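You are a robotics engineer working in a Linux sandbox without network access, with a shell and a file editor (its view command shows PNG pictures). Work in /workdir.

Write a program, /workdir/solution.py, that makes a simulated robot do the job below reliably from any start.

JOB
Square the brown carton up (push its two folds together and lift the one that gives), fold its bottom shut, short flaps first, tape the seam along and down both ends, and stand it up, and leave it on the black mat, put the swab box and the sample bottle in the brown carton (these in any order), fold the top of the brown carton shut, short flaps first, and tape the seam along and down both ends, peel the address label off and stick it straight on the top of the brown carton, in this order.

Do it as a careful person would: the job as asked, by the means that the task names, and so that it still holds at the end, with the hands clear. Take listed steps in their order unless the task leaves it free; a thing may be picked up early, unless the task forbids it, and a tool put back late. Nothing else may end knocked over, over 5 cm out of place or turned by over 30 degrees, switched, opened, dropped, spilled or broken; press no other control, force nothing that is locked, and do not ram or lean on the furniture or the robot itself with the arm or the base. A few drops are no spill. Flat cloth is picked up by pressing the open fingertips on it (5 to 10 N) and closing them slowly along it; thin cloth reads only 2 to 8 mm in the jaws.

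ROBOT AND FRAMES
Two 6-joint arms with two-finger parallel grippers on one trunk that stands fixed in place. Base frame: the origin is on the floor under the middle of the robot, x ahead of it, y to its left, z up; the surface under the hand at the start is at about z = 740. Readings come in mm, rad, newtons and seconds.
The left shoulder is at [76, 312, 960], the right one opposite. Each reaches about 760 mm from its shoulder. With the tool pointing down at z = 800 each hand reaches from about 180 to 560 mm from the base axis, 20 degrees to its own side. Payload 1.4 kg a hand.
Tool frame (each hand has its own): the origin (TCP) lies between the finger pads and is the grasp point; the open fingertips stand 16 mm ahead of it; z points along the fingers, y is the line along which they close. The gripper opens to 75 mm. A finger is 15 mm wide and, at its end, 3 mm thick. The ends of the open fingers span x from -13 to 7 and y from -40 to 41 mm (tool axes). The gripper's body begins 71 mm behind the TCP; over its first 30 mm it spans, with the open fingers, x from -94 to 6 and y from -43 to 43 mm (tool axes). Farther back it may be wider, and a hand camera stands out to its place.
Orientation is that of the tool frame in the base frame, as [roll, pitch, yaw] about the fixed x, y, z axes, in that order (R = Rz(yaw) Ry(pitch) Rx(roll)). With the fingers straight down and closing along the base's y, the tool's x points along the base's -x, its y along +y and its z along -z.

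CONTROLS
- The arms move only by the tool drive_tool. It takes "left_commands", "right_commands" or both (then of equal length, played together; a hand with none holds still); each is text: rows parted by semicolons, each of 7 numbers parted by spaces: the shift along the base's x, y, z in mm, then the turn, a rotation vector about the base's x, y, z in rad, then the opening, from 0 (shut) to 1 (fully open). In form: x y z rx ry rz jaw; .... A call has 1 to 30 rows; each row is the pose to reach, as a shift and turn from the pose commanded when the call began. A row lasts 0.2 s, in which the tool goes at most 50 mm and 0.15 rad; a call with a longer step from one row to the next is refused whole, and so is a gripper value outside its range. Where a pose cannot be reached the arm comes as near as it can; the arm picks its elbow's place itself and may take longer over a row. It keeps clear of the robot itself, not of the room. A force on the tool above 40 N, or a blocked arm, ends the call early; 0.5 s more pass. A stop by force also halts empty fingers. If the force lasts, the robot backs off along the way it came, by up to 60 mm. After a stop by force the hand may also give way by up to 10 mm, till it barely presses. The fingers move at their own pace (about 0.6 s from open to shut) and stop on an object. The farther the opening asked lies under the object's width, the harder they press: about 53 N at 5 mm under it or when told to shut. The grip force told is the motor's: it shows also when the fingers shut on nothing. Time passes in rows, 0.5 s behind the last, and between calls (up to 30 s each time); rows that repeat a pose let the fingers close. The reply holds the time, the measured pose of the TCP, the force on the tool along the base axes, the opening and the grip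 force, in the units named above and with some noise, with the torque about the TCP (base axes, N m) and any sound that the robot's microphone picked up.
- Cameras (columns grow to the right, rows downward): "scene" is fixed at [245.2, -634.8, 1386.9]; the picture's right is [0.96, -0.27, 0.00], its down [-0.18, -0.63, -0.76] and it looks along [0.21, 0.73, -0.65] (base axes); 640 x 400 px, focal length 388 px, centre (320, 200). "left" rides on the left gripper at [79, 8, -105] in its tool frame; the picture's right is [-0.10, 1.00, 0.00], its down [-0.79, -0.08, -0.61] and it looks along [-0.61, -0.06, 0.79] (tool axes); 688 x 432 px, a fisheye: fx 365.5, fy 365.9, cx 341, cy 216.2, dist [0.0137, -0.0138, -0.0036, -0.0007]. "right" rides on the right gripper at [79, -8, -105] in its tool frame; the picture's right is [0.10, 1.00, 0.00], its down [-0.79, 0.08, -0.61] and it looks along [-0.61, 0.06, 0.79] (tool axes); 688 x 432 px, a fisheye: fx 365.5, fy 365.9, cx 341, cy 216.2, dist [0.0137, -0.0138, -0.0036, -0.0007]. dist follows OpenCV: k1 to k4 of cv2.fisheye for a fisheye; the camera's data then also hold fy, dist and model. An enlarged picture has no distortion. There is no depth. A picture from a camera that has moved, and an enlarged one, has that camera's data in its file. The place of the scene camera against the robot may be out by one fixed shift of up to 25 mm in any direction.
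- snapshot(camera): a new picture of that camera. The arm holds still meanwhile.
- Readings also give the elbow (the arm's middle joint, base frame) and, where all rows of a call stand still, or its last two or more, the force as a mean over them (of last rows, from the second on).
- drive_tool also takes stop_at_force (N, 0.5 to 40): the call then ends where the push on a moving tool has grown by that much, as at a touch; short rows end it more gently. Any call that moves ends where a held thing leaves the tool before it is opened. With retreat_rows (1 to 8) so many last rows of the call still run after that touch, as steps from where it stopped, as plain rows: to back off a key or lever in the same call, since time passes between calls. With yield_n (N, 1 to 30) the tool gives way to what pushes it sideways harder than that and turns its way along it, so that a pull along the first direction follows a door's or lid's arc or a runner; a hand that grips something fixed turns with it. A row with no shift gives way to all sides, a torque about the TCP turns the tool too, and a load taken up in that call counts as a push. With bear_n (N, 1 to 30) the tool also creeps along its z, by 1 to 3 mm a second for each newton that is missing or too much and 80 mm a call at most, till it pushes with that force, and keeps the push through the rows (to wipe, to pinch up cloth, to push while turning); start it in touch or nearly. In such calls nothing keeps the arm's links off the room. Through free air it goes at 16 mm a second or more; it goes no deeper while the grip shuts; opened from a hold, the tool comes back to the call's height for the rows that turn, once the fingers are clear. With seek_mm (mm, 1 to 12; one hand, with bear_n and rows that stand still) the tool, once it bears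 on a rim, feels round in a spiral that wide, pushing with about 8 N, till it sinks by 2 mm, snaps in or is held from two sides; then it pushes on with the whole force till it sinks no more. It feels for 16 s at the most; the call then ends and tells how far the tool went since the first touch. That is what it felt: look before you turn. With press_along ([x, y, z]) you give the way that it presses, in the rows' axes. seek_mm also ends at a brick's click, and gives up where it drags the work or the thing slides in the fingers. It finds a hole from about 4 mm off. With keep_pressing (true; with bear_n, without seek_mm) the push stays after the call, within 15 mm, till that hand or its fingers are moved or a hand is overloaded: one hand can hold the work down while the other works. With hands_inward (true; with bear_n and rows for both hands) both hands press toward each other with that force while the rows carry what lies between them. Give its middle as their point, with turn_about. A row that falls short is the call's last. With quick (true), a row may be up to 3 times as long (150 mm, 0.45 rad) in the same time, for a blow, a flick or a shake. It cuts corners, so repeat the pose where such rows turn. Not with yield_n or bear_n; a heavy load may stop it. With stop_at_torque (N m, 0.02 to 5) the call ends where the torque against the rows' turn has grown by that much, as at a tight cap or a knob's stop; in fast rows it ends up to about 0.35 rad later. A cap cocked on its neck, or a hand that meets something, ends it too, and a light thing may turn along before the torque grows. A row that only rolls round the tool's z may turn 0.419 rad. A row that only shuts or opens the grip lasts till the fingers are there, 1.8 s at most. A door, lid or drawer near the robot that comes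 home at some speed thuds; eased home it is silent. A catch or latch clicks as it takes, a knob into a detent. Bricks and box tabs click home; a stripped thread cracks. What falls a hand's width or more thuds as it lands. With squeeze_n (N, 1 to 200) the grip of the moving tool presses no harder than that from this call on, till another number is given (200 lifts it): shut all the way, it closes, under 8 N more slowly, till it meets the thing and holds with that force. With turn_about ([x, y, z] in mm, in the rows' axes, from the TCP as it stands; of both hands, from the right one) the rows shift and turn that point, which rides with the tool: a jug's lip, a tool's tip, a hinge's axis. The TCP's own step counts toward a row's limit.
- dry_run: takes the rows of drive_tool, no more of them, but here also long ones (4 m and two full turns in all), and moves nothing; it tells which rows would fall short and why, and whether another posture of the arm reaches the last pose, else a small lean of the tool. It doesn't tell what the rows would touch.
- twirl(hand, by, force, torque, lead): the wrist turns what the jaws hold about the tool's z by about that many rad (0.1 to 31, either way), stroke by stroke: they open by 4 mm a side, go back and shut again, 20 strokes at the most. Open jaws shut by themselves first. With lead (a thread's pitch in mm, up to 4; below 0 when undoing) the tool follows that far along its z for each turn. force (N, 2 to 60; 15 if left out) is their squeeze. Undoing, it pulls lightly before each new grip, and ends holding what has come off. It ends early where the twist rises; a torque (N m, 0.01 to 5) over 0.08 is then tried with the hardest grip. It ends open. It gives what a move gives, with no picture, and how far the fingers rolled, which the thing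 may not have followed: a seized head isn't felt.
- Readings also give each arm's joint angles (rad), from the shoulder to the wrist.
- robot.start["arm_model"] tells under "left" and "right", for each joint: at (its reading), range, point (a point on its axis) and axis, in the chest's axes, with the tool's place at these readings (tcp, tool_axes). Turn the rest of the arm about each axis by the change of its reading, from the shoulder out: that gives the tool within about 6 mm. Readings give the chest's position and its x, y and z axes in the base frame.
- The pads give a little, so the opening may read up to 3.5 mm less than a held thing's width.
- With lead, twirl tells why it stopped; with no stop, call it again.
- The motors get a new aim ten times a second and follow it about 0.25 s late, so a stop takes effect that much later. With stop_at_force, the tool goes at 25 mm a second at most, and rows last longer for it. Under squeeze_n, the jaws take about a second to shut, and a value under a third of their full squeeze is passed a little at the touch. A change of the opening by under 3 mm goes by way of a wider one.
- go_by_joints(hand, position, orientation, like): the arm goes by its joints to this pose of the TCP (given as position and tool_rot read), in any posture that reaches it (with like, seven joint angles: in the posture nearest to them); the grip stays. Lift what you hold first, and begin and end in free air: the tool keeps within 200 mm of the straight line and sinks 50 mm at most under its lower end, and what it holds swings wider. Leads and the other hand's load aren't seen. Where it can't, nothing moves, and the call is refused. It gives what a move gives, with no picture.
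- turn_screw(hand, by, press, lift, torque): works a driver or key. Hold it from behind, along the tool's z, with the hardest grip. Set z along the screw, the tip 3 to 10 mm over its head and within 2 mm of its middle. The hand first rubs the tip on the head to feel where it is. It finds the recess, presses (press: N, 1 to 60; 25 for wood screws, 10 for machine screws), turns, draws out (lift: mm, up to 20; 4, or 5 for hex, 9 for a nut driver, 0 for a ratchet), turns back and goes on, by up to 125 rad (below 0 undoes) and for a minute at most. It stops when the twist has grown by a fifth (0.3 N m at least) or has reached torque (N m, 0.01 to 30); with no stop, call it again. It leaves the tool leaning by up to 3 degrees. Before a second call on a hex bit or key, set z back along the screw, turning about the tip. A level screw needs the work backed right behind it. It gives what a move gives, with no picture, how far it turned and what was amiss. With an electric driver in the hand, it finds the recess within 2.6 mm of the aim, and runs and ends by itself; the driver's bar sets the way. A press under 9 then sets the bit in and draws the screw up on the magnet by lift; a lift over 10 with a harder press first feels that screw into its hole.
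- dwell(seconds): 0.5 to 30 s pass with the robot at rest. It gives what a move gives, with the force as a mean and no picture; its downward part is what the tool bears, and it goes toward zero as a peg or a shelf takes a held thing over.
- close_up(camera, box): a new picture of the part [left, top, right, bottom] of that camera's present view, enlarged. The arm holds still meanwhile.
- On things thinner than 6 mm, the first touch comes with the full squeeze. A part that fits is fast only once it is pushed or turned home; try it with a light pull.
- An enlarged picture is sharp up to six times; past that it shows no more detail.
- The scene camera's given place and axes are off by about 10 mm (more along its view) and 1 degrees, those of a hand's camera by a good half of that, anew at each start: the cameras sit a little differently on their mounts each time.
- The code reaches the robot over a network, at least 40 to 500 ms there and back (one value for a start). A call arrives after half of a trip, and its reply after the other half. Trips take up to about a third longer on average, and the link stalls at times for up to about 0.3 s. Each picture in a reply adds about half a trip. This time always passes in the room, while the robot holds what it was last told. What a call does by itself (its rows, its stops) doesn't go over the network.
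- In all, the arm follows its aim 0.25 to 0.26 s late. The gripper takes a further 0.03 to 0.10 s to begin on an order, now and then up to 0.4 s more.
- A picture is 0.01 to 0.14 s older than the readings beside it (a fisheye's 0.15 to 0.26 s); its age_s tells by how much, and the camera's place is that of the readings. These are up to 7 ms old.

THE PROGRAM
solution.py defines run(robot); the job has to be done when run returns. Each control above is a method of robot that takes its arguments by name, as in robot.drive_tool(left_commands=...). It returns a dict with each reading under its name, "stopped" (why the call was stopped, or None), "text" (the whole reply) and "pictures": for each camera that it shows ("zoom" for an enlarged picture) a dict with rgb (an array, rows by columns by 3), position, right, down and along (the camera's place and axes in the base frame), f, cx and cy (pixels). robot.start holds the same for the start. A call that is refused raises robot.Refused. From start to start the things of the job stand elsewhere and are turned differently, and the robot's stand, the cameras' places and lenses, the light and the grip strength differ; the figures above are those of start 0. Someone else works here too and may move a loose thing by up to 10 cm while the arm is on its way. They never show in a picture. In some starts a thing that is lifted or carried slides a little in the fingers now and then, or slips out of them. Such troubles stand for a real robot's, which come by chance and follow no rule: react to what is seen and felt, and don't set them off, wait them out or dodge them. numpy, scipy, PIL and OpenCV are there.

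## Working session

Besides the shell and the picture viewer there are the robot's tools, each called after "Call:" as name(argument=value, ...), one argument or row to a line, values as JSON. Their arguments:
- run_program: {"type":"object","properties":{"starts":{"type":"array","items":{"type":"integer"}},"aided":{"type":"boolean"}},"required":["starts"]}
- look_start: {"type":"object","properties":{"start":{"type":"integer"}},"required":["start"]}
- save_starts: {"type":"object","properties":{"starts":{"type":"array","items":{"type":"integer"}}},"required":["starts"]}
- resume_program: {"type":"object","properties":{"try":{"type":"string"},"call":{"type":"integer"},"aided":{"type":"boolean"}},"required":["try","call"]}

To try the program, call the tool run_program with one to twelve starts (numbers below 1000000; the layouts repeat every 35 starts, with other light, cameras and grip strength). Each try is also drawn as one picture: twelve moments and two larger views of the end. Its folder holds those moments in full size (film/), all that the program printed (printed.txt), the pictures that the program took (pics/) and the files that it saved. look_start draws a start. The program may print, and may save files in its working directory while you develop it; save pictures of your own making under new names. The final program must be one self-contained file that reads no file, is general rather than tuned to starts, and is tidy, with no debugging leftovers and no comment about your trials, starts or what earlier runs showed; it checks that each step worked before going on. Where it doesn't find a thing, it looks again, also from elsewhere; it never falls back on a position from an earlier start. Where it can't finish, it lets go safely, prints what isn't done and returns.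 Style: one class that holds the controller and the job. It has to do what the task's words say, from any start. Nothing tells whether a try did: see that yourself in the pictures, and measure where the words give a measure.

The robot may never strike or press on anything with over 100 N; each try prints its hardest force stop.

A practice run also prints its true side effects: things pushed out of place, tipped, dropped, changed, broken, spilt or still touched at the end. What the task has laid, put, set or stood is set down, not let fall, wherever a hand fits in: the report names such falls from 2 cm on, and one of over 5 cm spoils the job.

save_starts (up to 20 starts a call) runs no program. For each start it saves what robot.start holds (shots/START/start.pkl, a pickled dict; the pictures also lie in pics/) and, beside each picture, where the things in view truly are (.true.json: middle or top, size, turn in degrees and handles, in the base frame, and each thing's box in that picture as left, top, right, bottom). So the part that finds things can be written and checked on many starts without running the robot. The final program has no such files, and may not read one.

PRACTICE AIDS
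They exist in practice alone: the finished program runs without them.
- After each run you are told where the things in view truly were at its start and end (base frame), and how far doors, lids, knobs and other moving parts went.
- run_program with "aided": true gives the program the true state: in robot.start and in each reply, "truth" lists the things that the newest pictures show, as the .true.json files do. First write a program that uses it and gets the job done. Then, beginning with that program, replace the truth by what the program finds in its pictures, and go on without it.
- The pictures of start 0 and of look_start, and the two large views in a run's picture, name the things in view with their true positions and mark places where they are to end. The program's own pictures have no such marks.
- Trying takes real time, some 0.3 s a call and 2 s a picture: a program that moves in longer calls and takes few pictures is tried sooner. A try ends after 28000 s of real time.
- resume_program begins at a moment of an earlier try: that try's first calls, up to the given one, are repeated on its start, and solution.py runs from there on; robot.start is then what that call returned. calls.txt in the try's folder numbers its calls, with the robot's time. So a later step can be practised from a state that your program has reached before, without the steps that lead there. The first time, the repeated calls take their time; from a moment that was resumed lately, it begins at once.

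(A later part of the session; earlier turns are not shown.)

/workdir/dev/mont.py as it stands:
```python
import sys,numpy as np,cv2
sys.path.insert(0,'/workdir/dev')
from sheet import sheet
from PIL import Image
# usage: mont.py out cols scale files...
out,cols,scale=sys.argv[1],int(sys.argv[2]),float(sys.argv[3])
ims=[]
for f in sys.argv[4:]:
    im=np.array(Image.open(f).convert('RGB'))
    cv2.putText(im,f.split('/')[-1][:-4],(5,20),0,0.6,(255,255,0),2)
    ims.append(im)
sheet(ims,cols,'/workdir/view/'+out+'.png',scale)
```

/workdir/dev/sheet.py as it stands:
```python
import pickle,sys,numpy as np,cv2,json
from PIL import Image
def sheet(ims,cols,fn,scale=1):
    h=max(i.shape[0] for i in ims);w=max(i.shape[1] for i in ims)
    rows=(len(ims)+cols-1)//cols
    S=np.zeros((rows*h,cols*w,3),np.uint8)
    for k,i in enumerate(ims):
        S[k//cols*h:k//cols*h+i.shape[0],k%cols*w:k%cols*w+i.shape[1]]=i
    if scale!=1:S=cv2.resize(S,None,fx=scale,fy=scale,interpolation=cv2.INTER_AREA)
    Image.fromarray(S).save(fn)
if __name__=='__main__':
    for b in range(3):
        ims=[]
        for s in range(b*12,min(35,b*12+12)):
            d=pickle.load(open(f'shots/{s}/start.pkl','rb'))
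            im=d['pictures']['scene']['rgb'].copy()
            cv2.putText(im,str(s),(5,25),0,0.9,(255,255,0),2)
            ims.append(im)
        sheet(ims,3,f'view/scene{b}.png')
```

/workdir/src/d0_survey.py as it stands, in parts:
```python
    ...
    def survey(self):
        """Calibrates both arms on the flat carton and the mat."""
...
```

View /workdir/view/a.png

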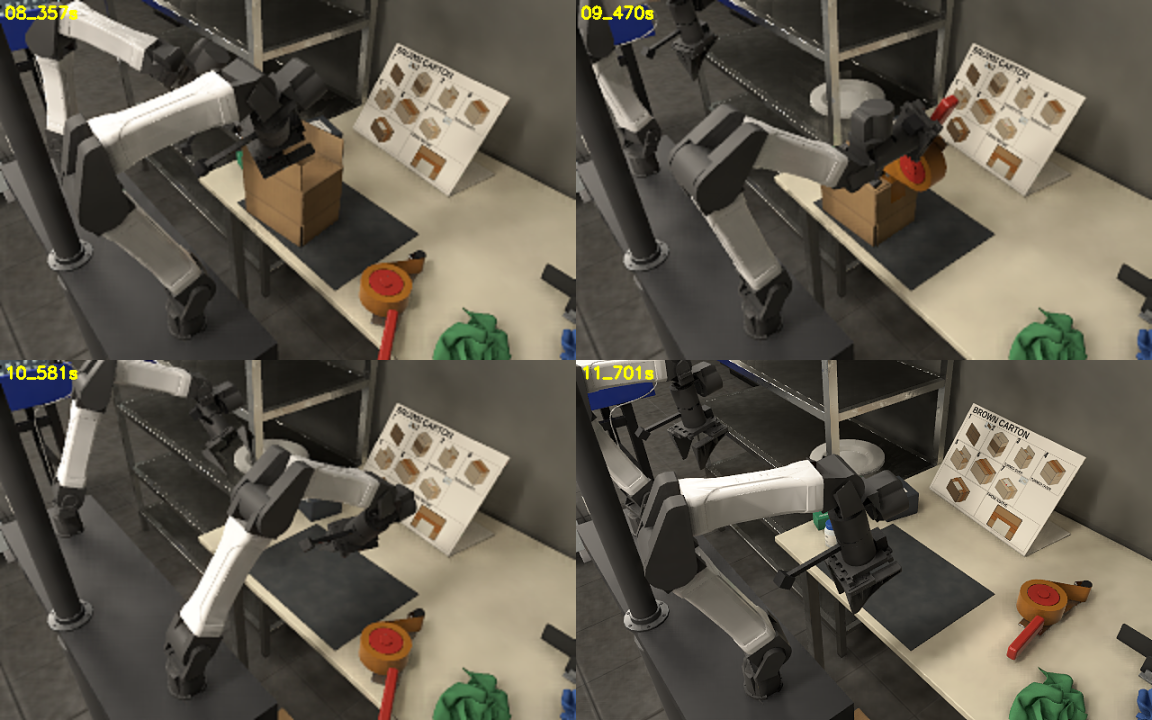

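```bash
cd /workdir && python3 dev/mont.py a 1 1.0 runs/100_start67/v01_locate_bottle.jpg && python3 - <<'E'
import cv2,numpy as np
a=cv2.imread('/workdir/runs/100_start67/v01_locate_bottle.jpg'); s=cv2.imread('/workdir/runs/100_start67/survey.jpg')
a=cv2.resize(a,None,fx=2,fy=2); s=cv2.resize(s,(1500,int(s.shape[0]*1500/s.shape[1])))
o=np.zeros((a.shape[0]+s.shape[0],1500,3),'u1'); o[:a.shape[0],:a.shape[1]]=a; o[a.shape[0]:]=s; cv2.imwrite('/workdir/view/a.png',o)
E
grep -n -A7 -m2 '^[0-9]* plan 1[4-7]' runs/100_start53/log.txt | cut -c1-220 | sed 's/C[=~].*//'; grep '^[0-9]* plan 1[4-7][0-9] ' runs/100_start*/log.txt | sed 's/runs.100_start//; s/.log.txt:[0-9]* plan//' | tr '\n' ';'
```

```text
99:187 plan 160 (-17 23 -37 45 46) 6
100-   [191] the left forearm leant on something, up to 5 N (-50 14 100 26 13 36) (74 70 41 -29 -74 -69) (-50 18 109 15 13 36) (74 70 41 -29 -74 -69)
101-191 hold (2.8 -3 7) l(399 -33 909) F(1 2 20) r(424 213 1013) F(0 -9 -2) 
102-192 roll 116 903 160 (16 5 8) heard: rip l(399 -33 909) F(1 1 19) r(432 210 1008) F(0 2 -1) 
103-193 roll 116 888 160 (2.8 4 3)  l(399 -33 909) F(0 1 19) r(444 211 997) F(0 1 -2) 
104-194 roll 116 871 160 (-0.2 4 -0.3) heard: rip l(399 -33 909) F(1 0 19) r(446 211 983) F(-1 -5 0) 
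105-195 roll 130 871 160 (0.9 12 -0.1)  l(399 -33 909) F(1 -1 20) r(445 215 985) F(2 -10 -1) 
106-   [198] heard: snap
--
234:426 plan 160 (-6 -3 -30 39 38) -1.6
235-TROUBLE travel<_dtravel<hold_down<tape_down<tape<close RuntimeError('the left hand finds no free way')
236-   [428] heard: snap
237-   [429] left hand out of reach, approached as far as the arm can: row 7 (row 7: the arm would meet the other arm; short by 6.0 mm and 0.017 rad) (25 -15 105 78 0.2 0.1) (76 68 26 -8 -68 -70) (14 -21 115 73 2.8 -0.5)
238-TROUBLE drive<travel<_dtravel<park<put_away RuntimeError('a move was cut short: out of reach')
239-442 put gun (367 -298 52) l(251 335 991) F(0 0 -1) r(350 -348 818) F(0 0 -1) 
240-451 see (415 -63 4) 5 (275 351 405 391 455 491) (0.9 0.9) 
241-454 locate gun (377 -295 51) (10 3 -0.8) 0.9 1.0 
47 170 (-0.8 1.1 -40 35 -1.0) 36;47 168 (0.1 -0.3 -39 35 -0.5) 51;51 162 (-5 15 -38 37 -27) 35;52 158 (-18 37 -40 34 -20) 26;52 162 (0.2 0.0 -40 35 -0.8) 43;53 160 (-17 23 -37 45 46) 6;53 160 (-6 -3 -30 39 38) -1.6;53 160 (-5 -5 -29 40 32) -2.2;53 165 (-4 -7 -27 37 32) -4;53 160 (-5 -4 -30 39 39) -0.9;56 170 (-24 40 -30 45 -33) 23;56 160 (-23 34 -26 42 -7) 29;59 165 (-20 38 -31 45 -33) 14;59 150 (-14 27 -34 37 -5) 18;59 152 (-9 29 -41 41 -3) 14;61 155 (-12 25 -24 38 -3) 11;61 160 (-11 6 -30 41 33) 13;63 170 (-19 37 -32 45 -29) 27;63 160 (-17 25 -30 39 -23) 35;65 160 (-16 40 -29 43 -2.6) 23;65 165 (-13 3.0 -35 43 48) 29;66 152 (-18 35 -40 37 6) 6;66 150 (-7 23 -38 36 -1.9) 13;69 162 (-27 39 -40 45 -8) 28;69 160 (-26 38 -35 42 -18) 24;69 150 (-10 30 -35 34 3) 26;
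```

View /workdir/view/a.png

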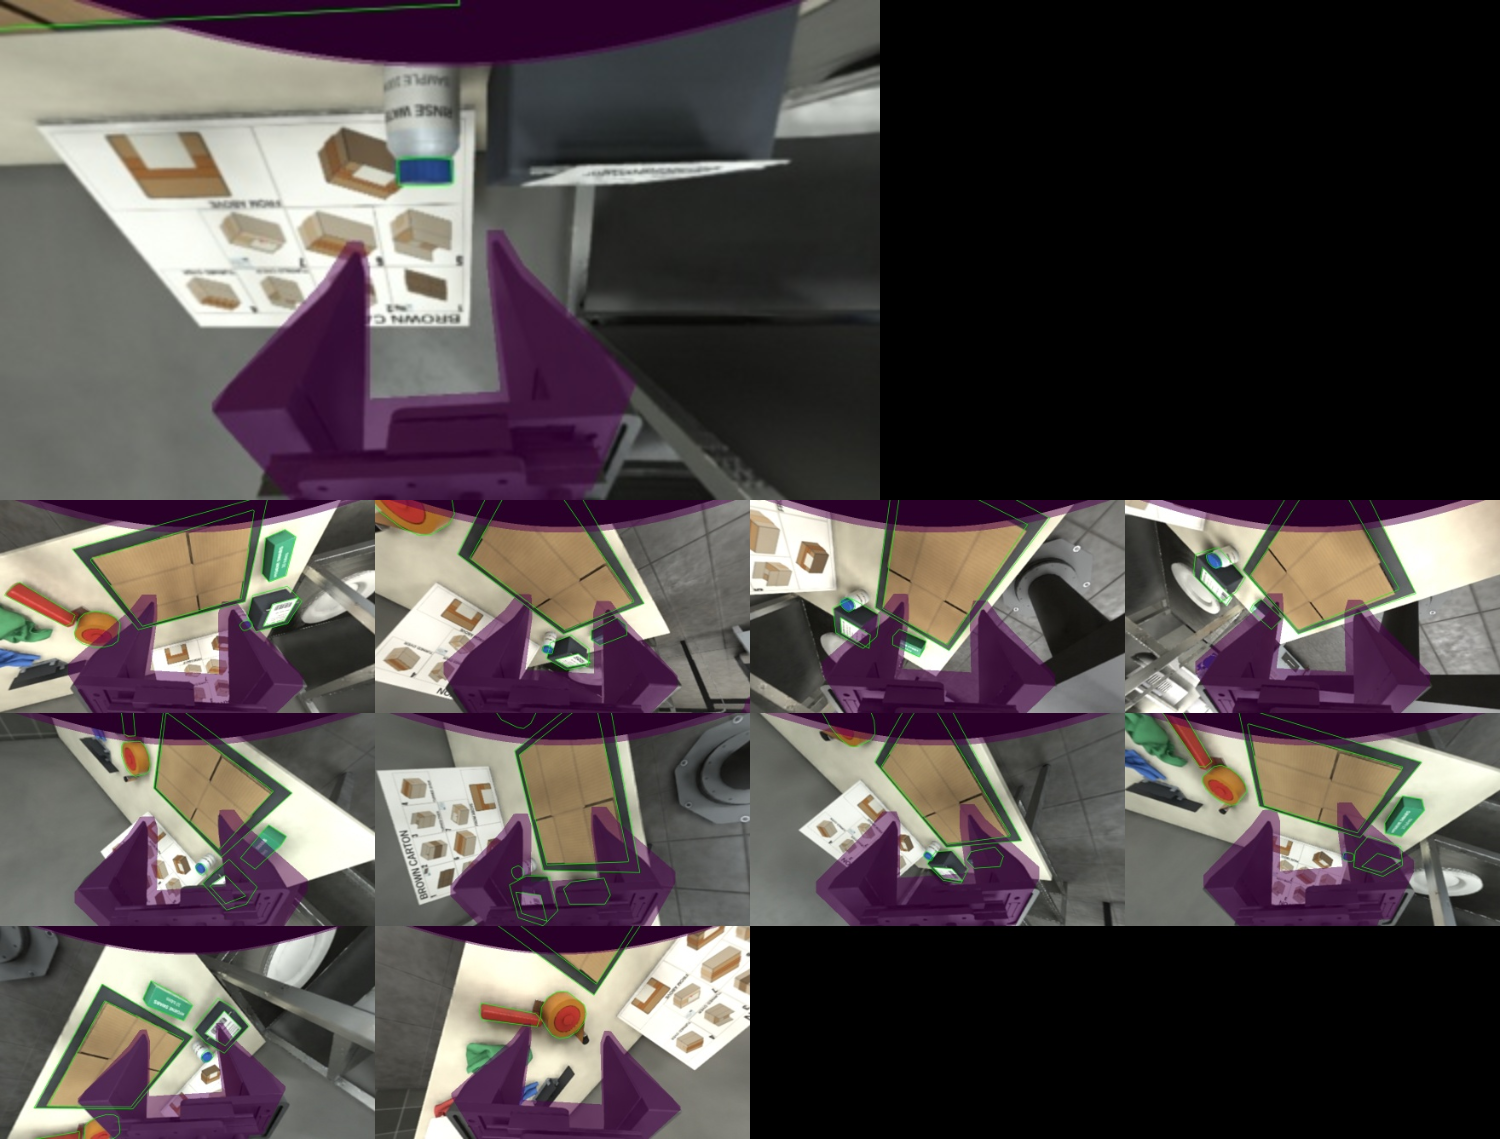

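```bash
cd /workdir && for s in 59 69; do echo == $s; grep -B24 -m1 'TROUBLE check_tape' runs/100_start$s/log.txt | sed -E 's/ l\(.*r\(/ r(/; s/C([=~]\[[^]]*\] y[-0-9]*).*/\1/' | cut -c1-130; done
```

```text
== 59
461 roll -118 870 62 (-1.0 1.4 5)  r(496 -252 1019) F(1 0 -6) =[505  -7 794] y-82
462 roll -90 870 62 (1.3 0.1 1.1)  r(491 -223 1023) F(-1 0 -4) =[505  -7 794] y-82
463 roll -88 860 62 (-1.4 2.1 1.2) heard: rip r(492 -220 1015) F(-3 -1 4) =[505  -7 794] y-82
464 roll -58 860 62 (0.5 1.1 2.3) heard: rip r(486 -190 1014) F(-1 -1 5) =[505  -7 794] y-82
467 roll -28 860 76 (2.2 -6 1.4) heard: rip r(475 -116 1037) F(-2 -3 4) =[505  -7 794] y-82
468 roll 1.5 860 91 (2.7 -6 0.0) heard: rip r(464 -42 1052) F(0 -2 3) =[505  -7 794] y-82
469 roll 32 860 106 (-6 -12 -0.1) heard: rip r(458 34 1055) F(-2 -4 5) =[505  -7 794] y-82
470 roll 62 860 120 (-6 -8 -0.4) heard: rip r(445 104 1048) F(-1 -3 5) =[505  -7 794] y-82
471 roll 92 860 130 (-6 -2.1 -0.0) heard: rip r(435 161 1036) F(-2 -3 6) =[505  -7 794] y-82
472 roll 94 866 135 (-2.2 16 -8)  r(431 171 1032) F(-1 -4 -4) =[505  -7 794] y-82
473 roll 126 866 140 (-3 3 -2.4)  r(425 228 1018) F(-2 -4 -4) =[505  -7 794] y-82
474 roll 126 838 150 (-2.7 3 -2.5)  r(421 252 966) F(-2 -5 -3) =[505  -7 794] y-82
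474 plan 150 (-14 27 -34 37 -5) 18
477 hold (6 -5 5) r(421 252 966) F(-1 -2 -2) =[505  -7 794] y-82
478 roll 116 835 150 (2.4 2.2 4) heard: rip r(420 243 956) F(0 9 -4) =[505  -7 794] y-82
479 roll 116 820 150 (1.9 1.6 1.3)  r(421 245 943) F(-2 -1 -2) =[505  -7 794] y-82
480 roll 116 803 150 (0.7 1.2 -0.2) heard: rip r(422 245 929) F(-2 2 -3) =[505  -7 794] y-82
481 roll 130 803 150 (-1.4 1.2 -5)  r(420 259 932) F(-1 -6 -3) =[505  -7 794] y-82
   [484] heard: snap
497 put gun (504 -278 81) r(504 -330 815) F(4 -1 -1) =[506  -7 794] y-82
501 see (435 -19 9) 0 (473) (0.9 1.0) =[506  -7 794] y-82
501 plan tape (206 44 0)
504 plan tape (206 44 24)
506 plan tape (206 44 26)
TROUBLE check_tape<close RuntimeError('the tape does not cover the seam and both ends')
== 69
201 roll -118 938 62 (0.9 -0.2 4)  r(554 -259 1088) F(-1 0 -6) =[414 -41 863] y-77
202 roll -90 938 62 (-1.1 -1.1 -0.2)  r(549 -230 1092) F(3 -1 -4) =[414 -41 863] y-77
203 roll -88 928 62 (2.1 5 4) heard: rip r(547 -230 1080) F(-1 -1 4) =[414 -41 863] y-77
204 roll -58 928 62 (1.2 1.9 5) heard: rip r(541 -199 1079) F(2 -1 4) =[414 -41 863] y-77
207 roll -28 928 76 (5 -8 4) heard: rip r(524 -122 1102) F(-1 -1 3) =[414 -41 863] y-77
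208 roll 1.5 928 91 (0.9 -8 4) heard: rip r(510 -49 1116) F(-1 -2 3) =[414 -41 863] y-77
209 roll 32 928 106 (-3 -9 3) heard: rip r(495 23 1120) F(-2 -2 4) =[414 -41 863] y-77
210 roll 62 928 120 (-10 -8 3) heard: rip r(482 92 1113) F(-1 -3 5) =[414 -41 863] y-77
211 roll 92 928 130 (-4 -7 4) heard: rip r(462 150 1100) F(-2 -3 6) =[414 -40 864] y-77
212 roll 94 934 135 (-5 16 -2.7)  r(458 157 1096) F(-1 -4 -5) =[414 -41 863] y-77
213 roll 126 934 140 (-2.8 7 -2.8)  r(447 210 1085) F(-3 -7 -4) =[414 -41 863] y-77
214 roll 126 906 162 (-4 1.0 -1.7)  r(438 262 998) F(1 4 -4) =[414 -41 863] y-77
214 plan 162 (-27 39 -40 45 -8) 28
217 hold (4 -0.7 5) r(438 262 997) F(0 1 -5) =[416 -41 863] y-77
218 roll 116 903 162 (6 5 2.9) heard: rip r(435 250 991) F(-2 1 -4) =[416 -41 863] y-77
219 roll 116 888 162 (2.8 5 1.2) heard: rip r(438 249 978) F(-2 5 -3) =[416 -41 863] y-77
220 roll 116 871 162 (-0.4 4 1.5) heard: rip r(441 251 960) F(-3 -1 -2) =[416 -41 863] y-77
221 roll 130 871 162 (-6 0.9 -4)  r(439 267 964) F(4 11 -6) =[416 -41 863] y-77
   [224] heard: snap
236 put gun (383 -218 -38) r(333 -200 822) F(1 0 -1) =[416 -41 863] y-77
240 see (487 -31 13) 0 (631) (0.9 0.9) =[416 -41 863] y-77
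240 plan tape (204 44 28)
242 plan tape (204 44 28)
245 plan tape (204 44 28)
TROUBLE check_tape<close RuntimeError('the tape does not cover the seam and both ends')
```

```bash
cd /workdir && echo == 61; grep -B8 -A3 -m1 'TROUBLE' runs/100_start61/log.txt | cut -c1-230;  echo == 66; sed -n '/DONE 1 /,/DONE 2 /p' runs/100_start66/log.txt | grep -E 'floor|rock|arc 50|lift|over|TROU|tube' | sed -E 's/ y-?[0-9]+ t0//' | cut -c1-150 | tail -32
```

```text
== 61
90 site (355 13 -0.4 -32 9 29 23) 1.5 (347 16 5) -15
90 drag (353 -54 5) (357 -57 -0.3) 10 12
99 lying_tube (349 14 2.9) 3 C=[349  14 744] y-86 t0 
99 site (356 14 0.4 -34 8 28 22) 2.7 (349 14 2.9) -10
99 drag (352 -55 2.9) (360 -57 3) 8 14
108 lying_tube (349 16 2.8) 1.8 C=[349  14 744] y-86 t0 
108 site (359 12 -1.8 -2.5 14 28 24) -1.8 (349 16 2.8) -10
   [114] stopped in row 2 (left hand): the force on the tool passed its limit at 43 N (the readings are from after the stop); the commanded pose is now the measured one (-11 31 125 17 -32 -19) (-3 37 114 34 29 -5) (-11 31 124 18 -
TROUBLE drive<move<_dmove<reach<open_tube<square RuntimeError('a move was cut short: stopped in row 2 (left hand): the force on the tool passed its limit at 43 N (the readings are from after the stop
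122 lying_tube (351 11 2.9) 0.9 C=[349  14 744] y-86 t0 
122 site (356 15 0.4 -31 9 28 24) 2.4 (351 11 2.9) -9
122 drag (354 -59 2.9) (357 -53 0.2) 10 12
== 66
99 floor -30 11 (30 25) (2.0 0.0) (7457 7497) l(357 246 744) F(-1 2 13) r(318 -136 743) F(-2 -4 16) C=[377 126 744] 
106 lift l(339 172 829) F(0 -1 0) r(341 -51 799) F(-1 -1 0) C=[380 133 744] 
107 rock 266 -10 l(350 199 772) F(0 0 0) r(337 -57 843) F(-1 0 -2) C=[380 133 744] 
108 arc 50 5 l(354 206 767) F(1 0 0) r(336 -40 863) F(-2 -1 -1) C=[380 133 744] 
113 over l(354 206 817) F(0 0 -2) r(348 108 871) F(0 -2 0) C=[380 133 744] 
119 lying_tube (381 135 -6) 1.2 C=[380 133 744] 
128 lying_tube (365 136 -0.5) 1.6 C~[364 133 744] 
137 lying_tube (362 123 -0.5) 0.0 C=[362 126 744] 
141 floor -20 8 (30 23) (2.0 0.0) (7457 7483) l(343 244 744) F(0 3 15) r(337 -139 743) F(-1 -4 12) C=[362 126 744] 
148 lift l(333 171 825) F(1 0 -2) r(349 -54 791) F(2 0 -1) C=[364 138 744] 
149 rock 267 -10 l(338 197 769) F(-1 1 -1) r(347 -61 838) F(-1 0 -1) C=[364 138 744] 
150 arc 50 6 l(340 205 764) F(0 0 1) r(348 -44 860) F(-1 -2 0) C=[364 138 744] 
155 over l(341 204 814) F(1 0 0) r(346 106 869) F(-1 -2 0) C=[364 138 744] 
160 lying_tube (367 163 1.4) 0.8 C=[367 167 744] 
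170 lying_tube (365 152 2.2) 0.0 C~[364 150 744] 
180 lying_tube (357 128 1.4) 0.0 C=[357 126 744] 
185 floor -10 7 (30 23) (2.0 0.0) (7456 7464) l(344 250 742) F(1 2 12) r(351 -135 744) F(-2 -2 10) C=[357 126 744] 
192 lift l(336 175 824) F(1 1 -1) r(356 -49 788) F(1 0 -1) C=[357 148 744] 
193 rock 265 -8 l(340 201 769) F(1 -1 -1) r(358 -55 835) F(0 -1 -2) C=[357 148 744] 
194 arc 50 8 l(341 209 763) F(1 0 0) r(357 -40 857) F(-2 -1 0) C=[357 148 744] 
199 over l(342 208 813) F(1 0 -1) r(351 110 867) F(-1 -2 1) C=[357 148 744] 
205 lying_tube (361 181 6) 1.5 C~[361 178 744] 
TROUBLE square RuntimeError('the carton does not stay open')
214 lying_tube (361 181 5) 2.0 C=[361 178 744] 
223 lying_tube (347 128 6) 0.0 C~[347 125 744] 
232 lying_tube (365 124 -2.6) 0.0 C~[347 125 744] 
239 floor -20 5 (30 25) (2.0 0.0) (7457 7487) l(351 245 744) F(-2 3 13) r(331 -138 743) F(-1 -1 11) C~[347 125 744] 
246 lift l(348 217 792) F(4 24 2) r(337 -110 754) F(-1 -22 0) C~[347 125 744] LW=16
247 rock 321 -2.0 l(351 224 751) F(0 8 -2) r(336 -86 831) F(-1 -10 4) C~[347 125 744] LW=39
248 arc 50 -1.4 l(351 226 750) F(0 8 -1) r(337 -60 857) F(-2 -8 6) C~[347 125 744] LW=54
253 over l(349 220 803) F(2 10 -6) r(331 64 873) F(-2 -12 17) C~[347 125 744] LW=135
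258 lying_tube (326 95 7) 97 C=[324 108 744] LW=91
```

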